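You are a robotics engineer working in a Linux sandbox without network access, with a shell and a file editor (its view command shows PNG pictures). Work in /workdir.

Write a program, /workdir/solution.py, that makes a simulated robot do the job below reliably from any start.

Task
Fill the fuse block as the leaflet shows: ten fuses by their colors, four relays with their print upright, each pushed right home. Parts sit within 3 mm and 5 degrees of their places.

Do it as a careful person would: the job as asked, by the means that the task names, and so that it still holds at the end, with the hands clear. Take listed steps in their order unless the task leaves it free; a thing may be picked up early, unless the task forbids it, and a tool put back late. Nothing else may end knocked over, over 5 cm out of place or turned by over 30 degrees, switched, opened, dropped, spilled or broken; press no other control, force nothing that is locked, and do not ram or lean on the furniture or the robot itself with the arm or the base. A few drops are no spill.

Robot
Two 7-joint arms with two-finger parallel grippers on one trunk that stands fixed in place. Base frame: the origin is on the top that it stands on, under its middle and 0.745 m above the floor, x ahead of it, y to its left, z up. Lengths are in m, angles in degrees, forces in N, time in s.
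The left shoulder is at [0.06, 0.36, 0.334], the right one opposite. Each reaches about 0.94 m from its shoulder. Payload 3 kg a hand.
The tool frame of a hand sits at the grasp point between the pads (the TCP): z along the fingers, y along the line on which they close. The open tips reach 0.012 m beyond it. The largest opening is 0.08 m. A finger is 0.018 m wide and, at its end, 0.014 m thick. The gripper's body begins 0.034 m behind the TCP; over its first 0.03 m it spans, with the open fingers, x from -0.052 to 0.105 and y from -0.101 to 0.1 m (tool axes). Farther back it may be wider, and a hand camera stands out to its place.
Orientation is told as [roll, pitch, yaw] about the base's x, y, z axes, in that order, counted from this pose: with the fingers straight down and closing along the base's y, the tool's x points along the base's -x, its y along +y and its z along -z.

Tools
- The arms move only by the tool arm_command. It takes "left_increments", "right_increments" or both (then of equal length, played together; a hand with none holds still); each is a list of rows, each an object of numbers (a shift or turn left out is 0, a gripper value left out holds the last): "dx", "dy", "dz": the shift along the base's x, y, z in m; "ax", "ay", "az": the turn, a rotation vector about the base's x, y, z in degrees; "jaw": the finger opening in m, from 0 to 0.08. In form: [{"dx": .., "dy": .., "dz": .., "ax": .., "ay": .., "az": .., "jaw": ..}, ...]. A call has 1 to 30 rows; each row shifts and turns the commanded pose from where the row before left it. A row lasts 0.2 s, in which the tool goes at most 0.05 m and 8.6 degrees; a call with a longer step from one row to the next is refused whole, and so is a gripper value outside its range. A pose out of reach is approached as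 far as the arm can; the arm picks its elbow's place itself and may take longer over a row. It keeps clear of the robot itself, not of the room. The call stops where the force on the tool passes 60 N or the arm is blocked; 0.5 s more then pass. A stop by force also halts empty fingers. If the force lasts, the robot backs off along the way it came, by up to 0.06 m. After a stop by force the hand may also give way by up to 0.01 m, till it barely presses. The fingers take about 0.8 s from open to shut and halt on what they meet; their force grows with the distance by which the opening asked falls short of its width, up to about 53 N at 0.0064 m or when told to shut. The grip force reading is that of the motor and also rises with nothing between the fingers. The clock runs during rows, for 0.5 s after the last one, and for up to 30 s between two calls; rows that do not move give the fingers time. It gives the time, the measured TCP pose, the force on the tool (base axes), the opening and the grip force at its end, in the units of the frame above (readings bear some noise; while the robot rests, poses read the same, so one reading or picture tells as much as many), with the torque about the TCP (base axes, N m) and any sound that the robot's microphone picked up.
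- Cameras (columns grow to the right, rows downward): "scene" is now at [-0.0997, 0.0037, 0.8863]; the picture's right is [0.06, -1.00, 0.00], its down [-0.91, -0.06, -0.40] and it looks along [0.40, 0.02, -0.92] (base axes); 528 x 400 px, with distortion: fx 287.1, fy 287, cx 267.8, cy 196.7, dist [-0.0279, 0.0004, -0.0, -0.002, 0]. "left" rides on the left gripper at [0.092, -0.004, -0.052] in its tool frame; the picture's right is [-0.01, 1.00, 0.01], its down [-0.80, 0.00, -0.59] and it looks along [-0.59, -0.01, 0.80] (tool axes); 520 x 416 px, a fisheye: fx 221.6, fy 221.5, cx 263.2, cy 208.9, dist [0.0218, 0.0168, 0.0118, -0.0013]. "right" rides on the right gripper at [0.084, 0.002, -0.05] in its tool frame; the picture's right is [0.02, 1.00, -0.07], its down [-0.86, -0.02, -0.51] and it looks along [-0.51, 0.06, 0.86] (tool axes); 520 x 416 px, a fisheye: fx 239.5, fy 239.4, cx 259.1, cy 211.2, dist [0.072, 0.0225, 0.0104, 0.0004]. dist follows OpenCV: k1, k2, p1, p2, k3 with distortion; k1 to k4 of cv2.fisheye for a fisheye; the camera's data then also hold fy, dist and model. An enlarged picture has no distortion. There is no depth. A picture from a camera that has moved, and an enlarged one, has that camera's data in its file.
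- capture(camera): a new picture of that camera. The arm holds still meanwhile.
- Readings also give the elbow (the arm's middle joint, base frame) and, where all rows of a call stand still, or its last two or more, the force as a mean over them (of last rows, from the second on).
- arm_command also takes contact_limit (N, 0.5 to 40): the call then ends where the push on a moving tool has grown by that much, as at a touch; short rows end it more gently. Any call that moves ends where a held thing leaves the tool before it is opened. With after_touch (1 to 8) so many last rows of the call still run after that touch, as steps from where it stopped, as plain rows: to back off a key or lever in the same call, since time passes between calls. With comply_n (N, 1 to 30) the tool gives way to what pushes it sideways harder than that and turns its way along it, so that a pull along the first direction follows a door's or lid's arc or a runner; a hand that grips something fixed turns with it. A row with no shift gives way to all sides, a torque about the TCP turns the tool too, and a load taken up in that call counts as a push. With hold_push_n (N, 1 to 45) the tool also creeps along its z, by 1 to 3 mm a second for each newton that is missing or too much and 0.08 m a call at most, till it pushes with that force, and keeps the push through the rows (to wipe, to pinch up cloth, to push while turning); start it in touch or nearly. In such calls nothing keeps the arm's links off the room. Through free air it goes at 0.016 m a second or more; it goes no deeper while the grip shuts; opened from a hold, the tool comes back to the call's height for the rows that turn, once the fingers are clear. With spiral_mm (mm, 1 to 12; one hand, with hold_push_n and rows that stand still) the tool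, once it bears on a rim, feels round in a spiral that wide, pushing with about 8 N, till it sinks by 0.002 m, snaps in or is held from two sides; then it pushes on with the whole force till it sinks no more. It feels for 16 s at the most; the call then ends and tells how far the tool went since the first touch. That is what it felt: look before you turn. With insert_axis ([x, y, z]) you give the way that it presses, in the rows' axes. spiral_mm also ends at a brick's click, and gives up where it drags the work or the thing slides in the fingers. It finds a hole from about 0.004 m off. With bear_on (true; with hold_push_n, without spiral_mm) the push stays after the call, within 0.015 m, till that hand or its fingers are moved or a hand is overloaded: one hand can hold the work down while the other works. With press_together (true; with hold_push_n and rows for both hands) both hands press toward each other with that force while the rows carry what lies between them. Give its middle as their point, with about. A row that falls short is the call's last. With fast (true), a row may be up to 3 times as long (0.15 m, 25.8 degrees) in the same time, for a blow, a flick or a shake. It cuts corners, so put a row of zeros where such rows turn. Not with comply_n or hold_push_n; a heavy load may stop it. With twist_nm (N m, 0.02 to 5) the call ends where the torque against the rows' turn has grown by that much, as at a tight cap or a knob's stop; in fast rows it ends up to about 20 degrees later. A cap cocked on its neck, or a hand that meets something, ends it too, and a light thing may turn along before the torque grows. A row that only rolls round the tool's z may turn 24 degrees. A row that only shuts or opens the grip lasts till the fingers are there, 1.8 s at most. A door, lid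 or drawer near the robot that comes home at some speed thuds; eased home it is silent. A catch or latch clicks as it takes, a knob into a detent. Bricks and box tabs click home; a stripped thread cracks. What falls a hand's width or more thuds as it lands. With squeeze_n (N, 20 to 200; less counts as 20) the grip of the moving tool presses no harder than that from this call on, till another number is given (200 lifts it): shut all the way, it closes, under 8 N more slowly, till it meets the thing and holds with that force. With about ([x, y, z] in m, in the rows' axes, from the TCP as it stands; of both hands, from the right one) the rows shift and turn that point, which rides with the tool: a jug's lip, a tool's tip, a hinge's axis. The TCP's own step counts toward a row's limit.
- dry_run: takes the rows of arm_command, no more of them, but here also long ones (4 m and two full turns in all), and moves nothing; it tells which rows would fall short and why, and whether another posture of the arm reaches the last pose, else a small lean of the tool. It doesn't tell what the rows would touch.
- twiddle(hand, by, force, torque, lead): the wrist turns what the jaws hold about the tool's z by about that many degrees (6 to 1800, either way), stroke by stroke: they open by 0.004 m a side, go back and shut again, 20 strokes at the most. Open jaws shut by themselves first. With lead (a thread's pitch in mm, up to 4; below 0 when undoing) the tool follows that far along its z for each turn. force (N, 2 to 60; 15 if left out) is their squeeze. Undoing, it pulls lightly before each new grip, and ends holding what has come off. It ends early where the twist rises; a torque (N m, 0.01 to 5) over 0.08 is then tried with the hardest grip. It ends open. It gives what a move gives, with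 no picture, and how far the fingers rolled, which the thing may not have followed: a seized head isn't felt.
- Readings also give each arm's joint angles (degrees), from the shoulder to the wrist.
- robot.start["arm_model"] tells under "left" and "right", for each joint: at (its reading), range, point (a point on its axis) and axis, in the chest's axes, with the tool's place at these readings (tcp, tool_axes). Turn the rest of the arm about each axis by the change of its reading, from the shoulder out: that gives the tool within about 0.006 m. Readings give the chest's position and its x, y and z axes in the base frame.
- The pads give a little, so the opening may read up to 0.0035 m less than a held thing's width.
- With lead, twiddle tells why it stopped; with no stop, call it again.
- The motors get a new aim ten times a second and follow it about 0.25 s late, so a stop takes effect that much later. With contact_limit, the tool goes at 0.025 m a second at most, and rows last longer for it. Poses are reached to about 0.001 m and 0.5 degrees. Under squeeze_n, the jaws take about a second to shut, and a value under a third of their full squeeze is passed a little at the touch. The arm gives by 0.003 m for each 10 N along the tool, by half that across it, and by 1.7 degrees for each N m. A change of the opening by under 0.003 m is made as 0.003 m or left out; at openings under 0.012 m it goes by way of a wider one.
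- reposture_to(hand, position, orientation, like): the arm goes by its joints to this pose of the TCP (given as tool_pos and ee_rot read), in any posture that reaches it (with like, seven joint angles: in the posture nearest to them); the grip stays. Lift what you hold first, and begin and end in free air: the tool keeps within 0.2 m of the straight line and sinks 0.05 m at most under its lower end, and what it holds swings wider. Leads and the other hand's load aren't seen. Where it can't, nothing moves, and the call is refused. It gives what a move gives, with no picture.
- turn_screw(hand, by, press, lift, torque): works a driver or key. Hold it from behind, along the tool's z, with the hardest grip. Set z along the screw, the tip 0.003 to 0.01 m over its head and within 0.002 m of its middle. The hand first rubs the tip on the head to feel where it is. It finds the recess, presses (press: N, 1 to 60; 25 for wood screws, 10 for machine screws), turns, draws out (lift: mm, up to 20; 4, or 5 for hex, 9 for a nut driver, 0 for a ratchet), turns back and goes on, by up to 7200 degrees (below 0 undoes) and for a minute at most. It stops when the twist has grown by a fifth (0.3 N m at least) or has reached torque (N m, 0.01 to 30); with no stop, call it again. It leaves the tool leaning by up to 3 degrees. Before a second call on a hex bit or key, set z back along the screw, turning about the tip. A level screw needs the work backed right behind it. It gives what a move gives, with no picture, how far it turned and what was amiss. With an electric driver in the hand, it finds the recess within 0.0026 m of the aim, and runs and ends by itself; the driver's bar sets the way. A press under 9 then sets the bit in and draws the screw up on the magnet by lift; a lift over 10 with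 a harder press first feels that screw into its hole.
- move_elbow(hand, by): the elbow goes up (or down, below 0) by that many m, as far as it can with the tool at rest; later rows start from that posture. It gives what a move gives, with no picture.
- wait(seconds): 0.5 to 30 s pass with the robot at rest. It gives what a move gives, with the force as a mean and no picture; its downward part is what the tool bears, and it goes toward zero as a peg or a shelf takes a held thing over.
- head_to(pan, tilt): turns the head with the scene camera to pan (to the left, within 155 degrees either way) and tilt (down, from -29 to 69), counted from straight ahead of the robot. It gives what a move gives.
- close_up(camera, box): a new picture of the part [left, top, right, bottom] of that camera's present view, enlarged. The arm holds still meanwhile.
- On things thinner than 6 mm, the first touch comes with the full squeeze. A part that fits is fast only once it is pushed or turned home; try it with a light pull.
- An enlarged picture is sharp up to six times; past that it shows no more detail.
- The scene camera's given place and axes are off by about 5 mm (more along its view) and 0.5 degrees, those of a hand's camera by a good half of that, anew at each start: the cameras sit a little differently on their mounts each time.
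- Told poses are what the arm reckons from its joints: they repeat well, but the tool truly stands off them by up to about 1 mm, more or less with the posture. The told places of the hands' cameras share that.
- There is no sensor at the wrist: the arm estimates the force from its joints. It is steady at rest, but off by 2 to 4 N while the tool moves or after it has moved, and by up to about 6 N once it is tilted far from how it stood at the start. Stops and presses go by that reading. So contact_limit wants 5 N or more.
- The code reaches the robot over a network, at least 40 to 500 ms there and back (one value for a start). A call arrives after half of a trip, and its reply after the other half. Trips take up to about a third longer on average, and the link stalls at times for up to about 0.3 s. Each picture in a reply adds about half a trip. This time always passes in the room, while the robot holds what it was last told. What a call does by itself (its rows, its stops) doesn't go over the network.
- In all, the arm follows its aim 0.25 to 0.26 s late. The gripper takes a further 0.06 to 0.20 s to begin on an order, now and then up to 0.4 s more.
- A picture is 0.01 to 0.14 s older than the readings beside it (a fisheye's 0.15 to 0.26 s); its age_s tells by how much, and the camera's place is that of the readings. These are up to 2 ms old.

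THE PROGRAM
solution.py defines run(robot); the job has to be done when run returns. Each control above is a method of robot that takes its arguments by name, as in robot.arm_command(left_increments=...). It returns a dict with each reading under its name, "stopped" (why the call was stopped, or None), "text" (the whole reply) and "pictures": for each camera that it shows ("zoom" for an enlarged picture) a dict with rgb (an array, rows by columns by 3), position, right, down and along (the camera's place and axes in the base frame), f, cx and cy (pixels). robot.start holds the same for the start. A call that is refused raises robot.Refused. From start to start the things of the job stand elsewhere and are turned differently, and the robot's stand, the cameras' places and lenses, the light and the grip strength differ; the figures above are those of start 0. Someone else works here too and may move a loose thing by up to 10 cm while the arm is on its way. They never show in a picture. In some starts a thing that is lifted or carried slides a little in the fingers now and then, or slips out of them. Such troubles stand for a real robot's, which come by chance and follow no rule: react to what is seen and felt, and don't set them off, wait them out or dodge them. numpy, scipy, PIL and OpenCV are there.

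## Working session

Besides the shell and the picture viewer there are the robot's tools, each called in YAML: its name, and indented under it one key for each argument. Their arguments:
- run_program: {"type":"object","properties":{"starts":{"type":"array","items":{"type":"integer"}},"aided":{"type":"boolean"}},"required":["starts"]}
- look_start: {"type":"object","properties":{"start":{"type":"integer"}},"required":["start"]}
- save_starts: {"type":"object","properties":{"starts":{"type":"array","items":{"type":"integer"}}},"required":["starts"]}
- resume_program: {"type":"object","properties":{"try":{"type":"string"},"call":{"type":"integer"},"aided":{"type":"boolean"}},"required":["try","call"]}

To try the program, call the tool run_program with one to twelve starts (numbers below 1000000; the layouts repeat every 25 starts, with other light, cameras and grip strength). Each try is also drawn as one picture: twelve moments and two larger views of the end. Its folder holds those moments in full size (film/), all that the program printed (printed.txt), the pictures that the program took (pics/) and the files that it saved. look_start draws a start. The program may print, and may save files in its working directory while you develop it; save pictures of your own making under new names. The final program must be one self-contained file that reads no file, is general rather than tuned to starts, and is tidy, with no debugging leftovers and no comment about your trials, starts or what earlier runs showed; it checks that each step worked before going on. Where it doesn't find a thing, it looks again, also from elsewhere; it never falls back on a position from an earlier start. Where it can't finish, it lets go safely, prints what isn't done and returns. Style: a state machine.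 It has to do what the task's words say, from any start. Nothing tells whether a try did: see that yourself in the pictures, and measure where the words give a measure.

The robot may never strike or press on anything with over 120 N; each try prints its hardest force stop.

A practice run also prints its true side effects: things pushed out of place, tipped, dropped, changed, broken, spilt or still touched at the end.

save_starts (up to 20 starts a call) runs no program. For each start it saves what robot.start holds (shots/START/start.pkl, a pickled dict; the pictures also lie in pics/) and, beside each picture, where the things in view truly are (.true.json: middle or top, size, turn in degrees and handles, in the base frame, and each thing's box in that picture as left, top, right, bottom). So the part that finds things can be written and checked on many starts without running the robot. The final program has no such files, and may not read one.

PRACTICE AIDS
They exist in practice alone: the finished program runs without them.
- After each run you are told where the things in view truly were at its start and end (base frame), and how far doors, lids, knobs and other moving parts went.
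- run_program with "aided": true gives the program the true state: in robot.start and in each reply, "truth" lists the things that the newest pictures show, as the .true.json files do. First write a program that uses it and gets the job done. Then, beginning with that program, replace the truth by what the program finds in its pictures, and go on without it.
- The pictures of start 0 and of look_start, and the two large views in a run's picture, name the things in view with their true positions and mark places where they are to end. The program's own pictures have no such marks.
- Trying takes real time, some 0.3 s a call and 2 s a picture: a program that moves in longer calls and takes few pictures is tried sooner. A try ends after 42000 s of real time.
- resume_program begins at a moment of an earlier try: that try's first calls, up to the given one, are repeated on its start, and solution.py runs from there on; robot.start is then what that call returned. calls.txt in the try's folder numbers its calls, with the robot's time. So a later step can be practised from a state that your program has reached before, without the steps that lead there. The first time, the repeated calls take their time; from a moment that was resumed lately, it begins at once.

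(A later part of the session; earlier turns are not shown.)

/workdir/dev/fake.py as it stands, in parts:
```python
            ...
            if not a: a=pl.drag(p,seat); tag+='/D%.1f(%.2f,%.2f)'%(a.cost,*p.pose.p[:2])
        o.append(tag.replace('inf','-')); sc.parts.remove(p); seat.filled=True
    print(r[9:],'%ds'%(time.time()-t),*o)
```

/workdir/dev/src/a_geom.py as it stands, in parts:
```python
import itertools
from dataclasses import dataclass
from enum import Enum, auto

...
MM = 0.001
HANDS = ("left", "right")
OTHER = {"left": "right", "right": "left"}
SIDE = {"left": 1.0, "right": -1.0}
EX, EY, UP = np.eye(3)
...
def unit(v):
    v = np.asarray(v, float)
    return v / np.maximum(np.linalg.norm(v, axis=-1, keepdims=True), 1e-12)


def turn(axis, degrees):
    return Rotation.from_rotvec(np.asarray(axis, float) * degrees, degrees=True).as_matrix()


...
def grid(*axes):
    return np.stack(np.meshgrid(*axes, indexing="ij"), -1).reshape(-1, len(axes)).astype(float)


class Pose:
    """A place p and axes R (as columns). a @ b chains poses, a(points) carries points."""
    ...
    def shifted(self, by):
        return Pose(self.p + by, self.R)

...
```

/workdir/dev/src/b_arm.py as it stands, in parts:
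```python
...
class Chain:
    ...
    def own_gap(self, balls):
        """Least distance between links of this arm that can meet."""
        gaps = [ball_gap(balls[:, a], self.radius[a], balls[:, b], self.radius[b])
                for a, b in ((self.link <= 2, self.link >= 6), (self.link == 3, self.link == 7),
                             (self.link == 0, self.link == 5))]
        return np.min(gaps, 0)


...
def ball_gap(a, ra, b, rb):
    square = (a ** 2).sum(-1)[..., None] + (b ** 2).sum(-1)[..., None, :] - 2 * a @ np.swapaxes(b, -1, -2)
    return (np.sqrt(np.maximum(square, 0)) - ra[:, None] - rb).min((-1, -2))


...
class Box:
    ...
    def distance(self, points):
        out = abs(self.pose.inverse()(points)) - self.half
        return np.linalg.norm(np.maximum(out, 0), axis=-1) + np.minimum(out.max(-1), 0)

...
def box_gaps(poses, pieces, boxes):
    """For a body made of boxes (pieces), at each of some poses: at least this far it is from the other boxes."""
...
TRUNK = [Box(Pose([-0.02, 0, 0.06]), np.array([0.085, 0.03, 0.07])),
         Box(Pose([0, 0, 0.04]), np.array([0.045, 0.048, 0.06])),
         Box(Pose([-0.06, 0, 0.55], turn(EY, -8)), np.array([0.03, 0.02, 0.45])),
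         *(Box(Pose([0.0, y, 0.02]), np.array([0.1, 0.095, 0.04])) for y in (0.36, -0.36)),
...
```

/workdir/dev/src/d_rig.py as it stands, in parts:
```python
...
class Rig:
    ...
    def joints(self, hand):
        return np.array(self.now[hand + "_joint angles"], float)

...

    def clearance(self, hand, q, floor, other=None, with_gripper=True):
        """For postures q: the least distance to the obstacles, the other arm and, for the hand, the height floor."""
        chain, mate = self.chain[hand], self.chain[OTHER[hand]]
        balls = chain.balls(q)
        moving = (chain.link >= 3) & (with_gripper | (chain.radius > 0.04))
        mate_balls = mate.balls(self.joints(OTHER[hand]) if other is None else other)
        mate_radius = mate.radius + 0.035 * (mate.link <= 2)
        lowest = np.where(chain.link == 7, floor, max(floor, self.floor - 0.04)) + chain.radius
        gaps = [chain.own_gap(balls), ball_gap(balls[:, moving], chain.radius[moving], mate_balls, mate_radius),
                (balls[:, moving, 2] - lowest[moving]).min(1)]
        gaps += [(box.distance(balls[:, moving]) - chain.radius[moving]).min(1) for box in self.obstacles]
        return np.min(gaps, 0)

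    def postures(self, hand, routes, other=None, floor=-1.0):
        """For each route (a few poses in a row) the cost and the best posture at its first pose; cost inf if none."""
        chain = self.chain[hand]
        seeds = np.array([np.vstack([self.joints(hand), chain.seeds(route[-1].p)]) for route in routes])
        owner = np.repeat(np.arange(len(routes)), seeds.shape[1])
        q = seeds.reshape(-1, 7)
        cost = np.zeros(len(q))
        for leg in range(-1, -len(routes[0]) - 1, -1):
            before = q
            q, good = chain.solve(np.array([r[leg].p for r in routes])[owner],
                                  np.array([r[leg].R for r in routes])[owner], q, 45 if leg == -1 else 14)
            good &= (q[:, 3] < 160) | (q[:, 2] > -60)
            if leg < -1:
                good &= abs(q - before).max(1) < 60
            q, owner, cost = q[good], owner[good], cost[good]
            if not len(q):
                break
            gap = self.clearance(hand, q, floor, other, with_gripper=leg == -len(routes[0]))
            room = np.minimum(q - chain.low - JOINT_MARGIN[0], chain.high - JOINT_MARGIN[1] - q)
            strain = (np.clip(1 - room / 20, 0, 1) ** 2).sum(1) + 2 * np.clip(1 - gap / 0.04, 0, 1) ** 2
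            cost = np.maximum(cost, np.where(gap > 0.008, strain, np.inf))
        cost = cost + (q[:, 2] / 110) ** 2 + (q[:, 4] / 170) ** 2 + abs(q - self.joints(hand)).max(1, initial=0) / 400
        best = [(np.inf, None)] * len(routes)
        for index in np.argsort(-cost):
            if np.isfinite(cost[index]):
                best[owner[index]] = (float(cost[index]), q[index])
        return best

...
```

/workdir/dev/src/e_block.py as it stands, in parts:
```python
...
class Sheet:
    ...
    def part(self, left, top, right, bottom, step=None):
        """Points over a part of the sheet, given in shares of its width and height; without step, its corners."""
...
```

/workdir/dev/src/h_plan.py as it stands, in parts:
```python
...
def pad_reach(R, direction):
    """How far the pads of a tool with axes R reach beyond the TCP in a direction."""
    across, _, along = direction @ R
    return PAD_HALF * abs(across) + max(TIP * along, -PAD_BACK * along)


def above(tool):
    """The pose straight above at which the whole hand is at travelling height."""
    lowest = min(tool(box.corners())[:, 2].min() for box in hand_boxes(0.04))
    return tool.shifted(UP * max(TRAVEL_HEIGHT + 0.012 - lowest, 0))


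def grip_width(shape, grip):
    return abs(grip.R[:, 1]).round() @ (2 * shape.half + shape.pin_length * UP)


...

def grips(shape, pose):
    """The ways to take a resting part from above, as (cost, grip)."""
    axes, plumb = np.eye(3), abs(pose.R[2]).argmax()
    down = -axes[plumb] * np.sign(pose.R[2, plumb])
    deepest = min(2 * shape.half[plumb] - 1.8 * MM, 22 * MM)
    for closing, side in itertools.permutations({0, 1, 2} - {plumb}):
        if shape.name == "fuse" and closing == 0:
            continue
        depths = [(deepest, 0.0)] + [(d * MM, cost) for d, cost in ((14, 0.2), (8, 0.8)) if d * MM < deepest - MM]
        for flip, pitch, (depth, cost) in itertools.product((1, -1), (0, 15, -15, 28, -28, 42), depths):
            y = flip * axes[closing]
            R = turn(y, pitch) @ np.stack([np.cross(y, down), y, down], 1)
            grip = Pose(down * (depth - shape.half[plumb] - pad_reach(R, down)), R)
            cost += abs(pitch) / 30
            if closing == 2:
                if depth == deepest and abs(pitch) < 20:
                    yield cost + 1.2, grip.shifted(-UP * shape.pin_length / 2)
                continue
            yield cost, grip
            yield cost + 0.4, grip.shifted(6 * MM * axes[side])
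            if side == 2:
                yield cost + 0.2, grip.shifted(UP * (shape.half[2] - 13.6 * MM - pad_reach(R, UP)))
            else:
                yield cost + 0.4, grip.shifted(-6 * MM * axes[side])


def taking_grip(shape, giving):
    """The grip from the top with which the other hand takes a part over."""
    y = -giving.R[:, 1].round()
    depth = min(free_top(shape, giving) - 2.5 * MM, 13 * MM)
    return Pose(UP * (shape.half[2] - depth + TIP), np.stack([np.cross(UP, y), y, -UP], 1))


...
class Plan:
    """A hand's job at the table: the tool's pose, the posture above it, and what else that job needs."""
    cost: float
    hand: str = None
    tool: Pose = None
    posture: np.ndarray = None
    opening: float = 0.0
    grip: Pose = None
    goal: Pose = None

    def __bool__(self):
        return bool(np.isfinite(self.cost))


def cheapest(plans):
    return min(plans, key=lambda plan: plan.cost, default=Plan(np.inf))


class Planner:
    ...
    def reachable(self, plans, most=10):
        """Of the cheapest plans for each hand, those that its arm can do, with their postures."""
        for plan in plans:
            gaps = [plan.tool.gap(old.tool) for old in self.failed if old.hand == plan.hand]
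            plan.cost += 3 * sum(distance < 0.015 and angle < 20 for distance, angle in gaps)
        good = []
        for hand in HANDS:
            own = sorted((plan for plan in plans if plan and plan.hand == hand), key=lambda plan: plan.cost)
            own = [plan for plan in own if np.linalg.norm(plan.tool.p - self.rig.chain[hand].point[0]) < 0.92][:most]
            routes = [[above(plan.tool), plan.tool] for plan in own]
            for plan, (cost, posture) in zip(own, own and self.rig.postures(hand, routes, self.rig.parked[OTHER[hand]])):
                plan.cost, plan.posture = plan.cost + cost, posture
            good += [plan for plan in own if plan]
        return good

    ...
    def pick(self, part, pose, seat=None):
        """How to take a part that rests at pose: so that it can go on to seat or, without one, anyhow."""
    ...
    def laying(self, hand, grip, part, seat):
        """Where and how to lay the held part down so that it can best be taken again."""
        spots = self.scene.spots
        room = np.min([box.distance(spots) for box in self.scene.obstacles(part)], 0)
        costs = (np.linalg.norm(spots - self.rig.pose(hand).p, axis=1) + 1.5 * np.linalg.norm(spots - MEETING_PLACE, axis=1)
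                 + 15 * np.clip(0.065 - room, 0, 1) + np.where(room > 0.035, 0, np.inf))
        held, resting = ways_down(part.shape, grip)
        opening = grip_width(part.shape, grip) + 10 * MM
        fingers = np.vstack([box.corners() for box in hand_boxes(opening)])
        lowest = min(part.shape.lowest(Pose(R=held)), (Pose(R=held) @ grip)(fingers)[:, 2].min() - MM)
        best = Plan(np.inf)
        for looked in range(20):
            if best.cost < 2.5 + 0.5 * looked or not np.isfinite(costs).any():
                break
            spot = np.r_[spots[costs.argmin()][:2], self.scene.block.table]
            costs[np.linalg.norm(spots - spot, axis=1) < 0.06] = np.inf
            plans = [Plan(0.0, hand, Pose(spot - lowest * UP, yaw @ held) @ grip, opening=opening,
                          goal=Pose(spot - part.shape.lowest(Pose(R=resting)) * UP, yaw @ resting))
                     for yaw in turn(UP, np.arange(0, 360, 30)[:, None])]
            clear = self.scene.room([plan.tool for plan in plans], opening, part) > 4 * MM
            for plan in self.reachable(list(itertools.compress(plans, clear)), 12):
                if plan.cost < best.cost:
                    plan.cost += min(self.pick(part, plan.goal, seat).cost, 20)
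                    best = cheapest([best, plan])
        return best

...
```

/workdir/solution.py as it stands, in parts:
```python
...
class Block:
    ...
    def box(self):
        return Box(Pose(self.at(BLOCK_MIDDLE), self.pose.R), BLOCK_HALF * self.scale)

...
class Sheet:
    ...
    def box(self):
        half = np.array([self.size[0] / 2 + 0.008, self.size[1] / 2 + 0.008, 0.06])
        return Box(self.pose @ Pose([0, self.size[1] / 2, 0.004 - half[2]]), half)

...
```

View /workdir/dev/t.png

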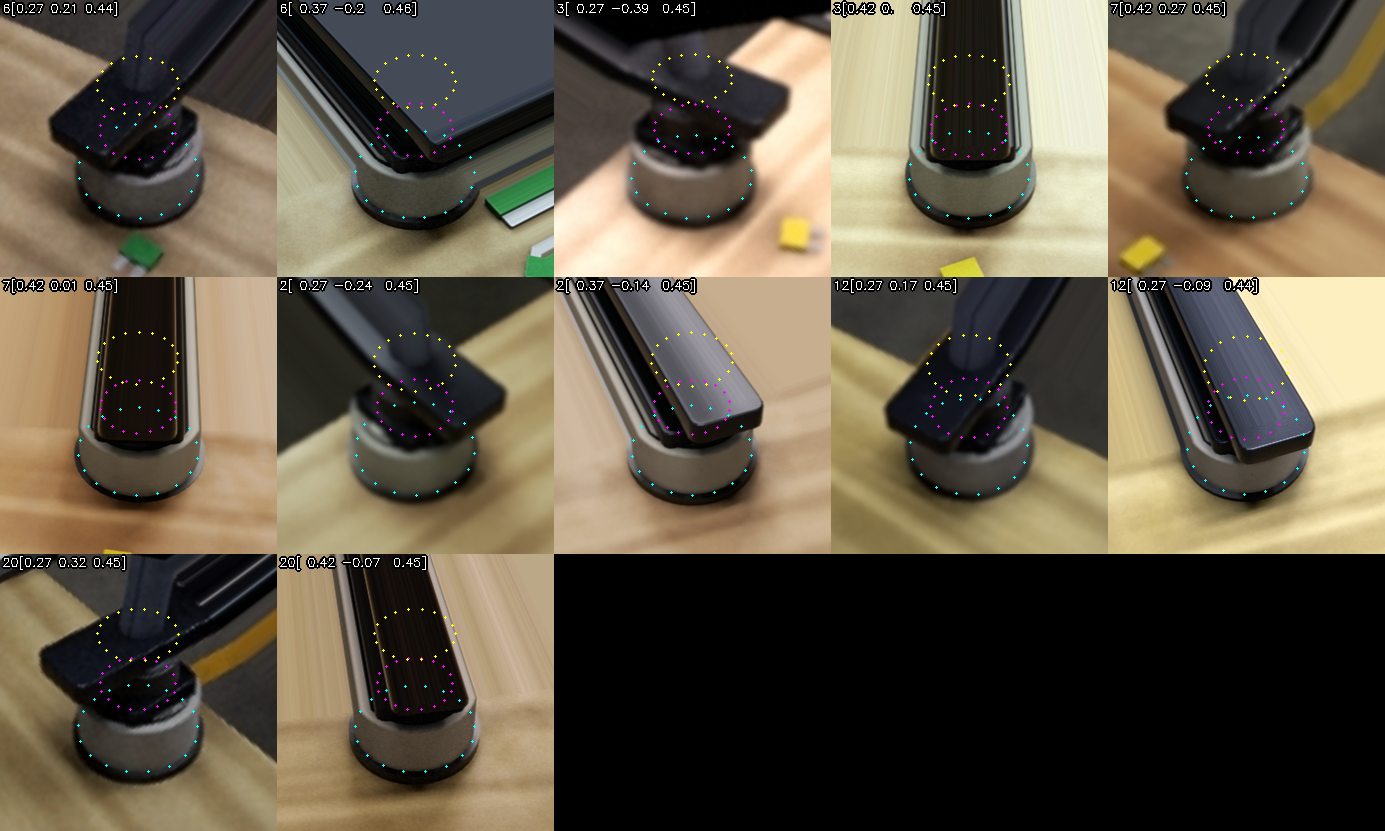

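```bash
cd /workdir/dev; python - <<'E'
s=open('src/b_arm.py').read()
s=s.replace('''         Box(Pose([0, 0, 0.04]), np.array([0.045, 0.048, 0.06])),
''','''         *(Box(Pose([0, 0, 0.03], turn(UP, yaw)), np.array([0.052, 0.021, 0.05])) for yaw in (0, 45, 90, 135)),
''')
open('src/b_arm.py','w').write(s)
s=open('src/d_rig.py').read()
a=s.index("    def clearance("); b=s.index("    def postures(")
s=s[:a]+'''    def clearance(self, hand, q, floor, other=None, travelling=True):
        """For postures q: the least distance to the obstacles, the other arm and, for the hand, the height floor.

        When it isn't travelling, the gripper may be near things: the planner checks that with a finer model."""
        chain, mate = self.chain[hand], self.chain[OTHER[hand]]
        balls = chain.balls(q)
        moving = chain.link >= 3
        coarse = moving & (travelling | (chain.radius > 0.04))
        mate_balls = mate.balls(self.joints(OTHER[hand]) if other is None else other)
        mate_radius = mate.radius + (0.04 if travelling else 0.015) * (mate.link <= 2)
        lowest = np.where(chain.link == 7, floor, max(floor, self.floor - 0.04)) + chain.radius
        gaps = [chain.own_gap(balls), ball_gap(balls[:, moving], chain.radius[moving], mate_balls, mate_radius),
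                (balls[:, moving, 2] - lowest[moving]).min(1)]
        gaps += [(box.distance(balls[:, coarse]) - chain.radius[coarse]).min(1) for box in self.obstacles]
        return np.min(gaps, 0)

'''+s[b:]
s=s.replace("with_gripper=leg","travelling=leg")
open('src/d_rig.py','w').write(s)
s=open('src/h_plan.py').read()
s=s.replace('''def grip_width(''','''def entry(hand, tool):
    """Where travel ends on the way to a pose: above it, but aside from the mast and the other arm's foot."""
    pose = above(tool)
    for column, keep in (([0, 0, 0], 0.17), ([0.06, -0.36 * SIDE[hand], 0], 0.26)):
        away = (pose.p - column) * [1, 1, 0]
        pose = pose.shifted(unit(away) * np.clip(keep - np.linalg.norm(away), 0, 0.06))
    return pose


def grip_width(''')
a=s.index("def grips(shape"); b=s.index("def taking_grip")
s=s[:a]+'''def grips(shape, pose):
    """The ways to take a resting part from above, as (cost, grip)."""
    axes, plumb = np.eye(3), abs(pose.R[2]).argmax()
    down = -axes[plumb] * np.sign(pose.R[2, plumb])
    deepest = min(2 * shape.half[plumb] - 1.8 * MM, 21 * MM)
    depths = [deepest] + [depth for depth in (14 * MM, 8 * MM) if depth < deepest]
    pad = grid(np.arange(-8.5, 9), [0], np.arange(-5.2, 12)) * MM
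    for closing, side in itertools.permutations({0, 1, 2} - {plumb}):
        if shape.name == "fuse" and closing == 0:
            continue
        for flip, pitch, depth in itertools.product((1, -1), (0, 12, -12, 27, -27, 42), depths):
            y = flip * axes[closing]
            R = turn(y, pitch) @ np.stack([np.cross(y, down), y, down], 1)
            if closing == 2:
                shifts = [(1.2, -UP * shape.pin_length / 2)] if depth == deepest and abs(pitch) < 20 else []
            elif side == 2:
                shifts = [(0.0, 0 * UP), (0.4, 6 * MM * UP), (0.0, UP * (shape.half[2] - 13.4 * MM - pad_reach(R, UP)))]
            else:
                shifts = [(0.4 * abs(way), 6 * MM * way * axes[side]) for way in (0, 1, -1)]
            for cost, shift in shifts:
                grip = Pose(shift + down * (depth - shape.half[plumb] - pad_reach(R, down)), R)
                covered = (abs(grip(pad)) < shape.half).all(1).sum()
                if covered > 35:
                    yield cost + abs(pitch) / 30 + 30 / covered, grip


'''+s[b:]
s=s.replace("routes = [[above(plan.tool), plan.tool] for plan in own]","routes = [[entry(hand, plan.tool), above(plan.tool), plan.tool, plan.tool.shifted(plan.shift)] for plan in own]")
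s=s.replace("    goal: Pose = None\n","    goal: Pose = None\n    shift: tuple = (0.0, 0.0, 0.0)\n")
a=s.index("        best = Plan(np.inf)\n        for length, way in")
s=s[:a]+'''        starts = self.reachable([Plan(2 * abs(tool.R[2, 0]), hand, tool) for hand in HANDS
                                 for tool in itertools.compress(tools, self.scene.room(tools, 0.0, part) > 0.5 * MM)], 36)
        best = Plan(np.inf)
        for length in (0.025, 0.05, 0.09) if starts else ():
            tracks = [np.arange(0, length + MM, 5 * MM)[:, None] * way for way in turn(UP, np.arange(0, 360, 7.5)[:, None]) @ EX]
            gaps = [box_gaps([part.pose.shifted(shift) for shift in track], pieces, others) for track in tracks]
            tracks = [track for track, gap in zip(tracks, gaps) if gap.min() > min(gap[0], 2 * MM) - MM]
            for track in tracks[::1 + len(tracks) // 10]:
                room = np.min([self.scene.room([start.tool.shifted(shift) for start in starts], 0.0, part)
                               for shift in track[::2]], 0)
                plans = [replace(start, cost=start.cost + 20 * length + max(0, 1 - gap / (5 * MM)), shift=track[-1])
                         for start, gap in zip(starts, room) if gap > 0.5 * MM]
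                if cheapest(plans).cost + 1 < best.cost and (plan := cheapest(self.reachable(plans, 4))):
                    plan.goal = part.pose.shifted(plan.shift)
                    onward = self.pick(part, plan.goal, seat).cost
                    plan.cost += onward if onward < 4 else min(onward, 3 + self.pick(part, plan.goal).cost)
                    best = cheapest([best, plan])
        return best
'''
open('src/h_plan.py','w').write(s)
s=open('src/a_geom.py').read()
s=s.replace("import dataclass\n","import dataclass, replace\n")
open('src/a_geom.py','w').write(s)
s=open('fake.py').read()
s=s.replace("o.append(tag.replace('inf','-'))","o.append(tag.replace('inf','-')[5:] if 'D' in tag else 'M' if 'M' in tag else '.')")
open('fake.py','w').write(s)
E
export OMP_NUM_THREADS=1; python fake.py 0 & python fake.py 1; wait
```

```text
1 9s M M M M . D9.2(0.29,-0.10) . . . . . M . .
3 18s . . . D8.6(0.19,-0.31) . D-(0.10,-0.01) . M . M . . . M
6 13s . . . M . . D4.5(0.17,0.24) D-(0.06,0.05) M . . . D-(0.32,0.09) .
8 6s . . M . . . M . . M . . . .
10 21s . . . M . . . D4.2(0.27,-0.03) . M D3.4(0.43,0.17) M D6.9(0.37,0.06) M
29 12s . . M . M D4.3(0.08,0.08) . . . M M M . .
13 6s M . . M M . . . . . . . M .
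15 4s M . . . . . M M . M . M M M
17 5s . . . . M . . . M . . . M .
19 14s . . M M M . . D4.7(0.33,-0.01) . . M . . D3.9(0.40,0.03)
21 6s . . M . . M . . . . M . . M
0 13s . . D2.9(0.28,-0.22) . . M M D2.3(0.20,0.06) . . D7.5(0.35,0.12) .
2 5s M . M M M M M D-(0.18,-0.42) . . . . . .
5 6s M . . M . . . M . . M . . .
7 9s . . . . M M . . . M . . . .
9 24s . . M D7.3(0.19,-0.31) . . M D4.6(0.34,0.04) . M . . . M
11 12s M . M D9.2(0.17,-0.30) . . . M . . M . M .
12 11s . . M D3.7(0.33,-0.24) M . M D3.2(0.32,0.04) . . . . . .
14 18s . . . . . . D8.6(0.18,0.24) M . . M . D2.7(0.40,0.09) .
16 11s . . M M D3.4(0.33,0.24) . . D7.2(0.32,0.04) M . . . . M
18 10s M . . M . . . M . M M . . .
20 26s D9.4(0.21,-0.42) M M M M . . . M M . . D3.0(0.42,-0.09) D2.2(0.41,-0.05)
22 25s . M D11.0(0.18,-0.47) M M M M . . D2.9(0.39,-0.13) M M M D6.1(0.39,-0.23)
```

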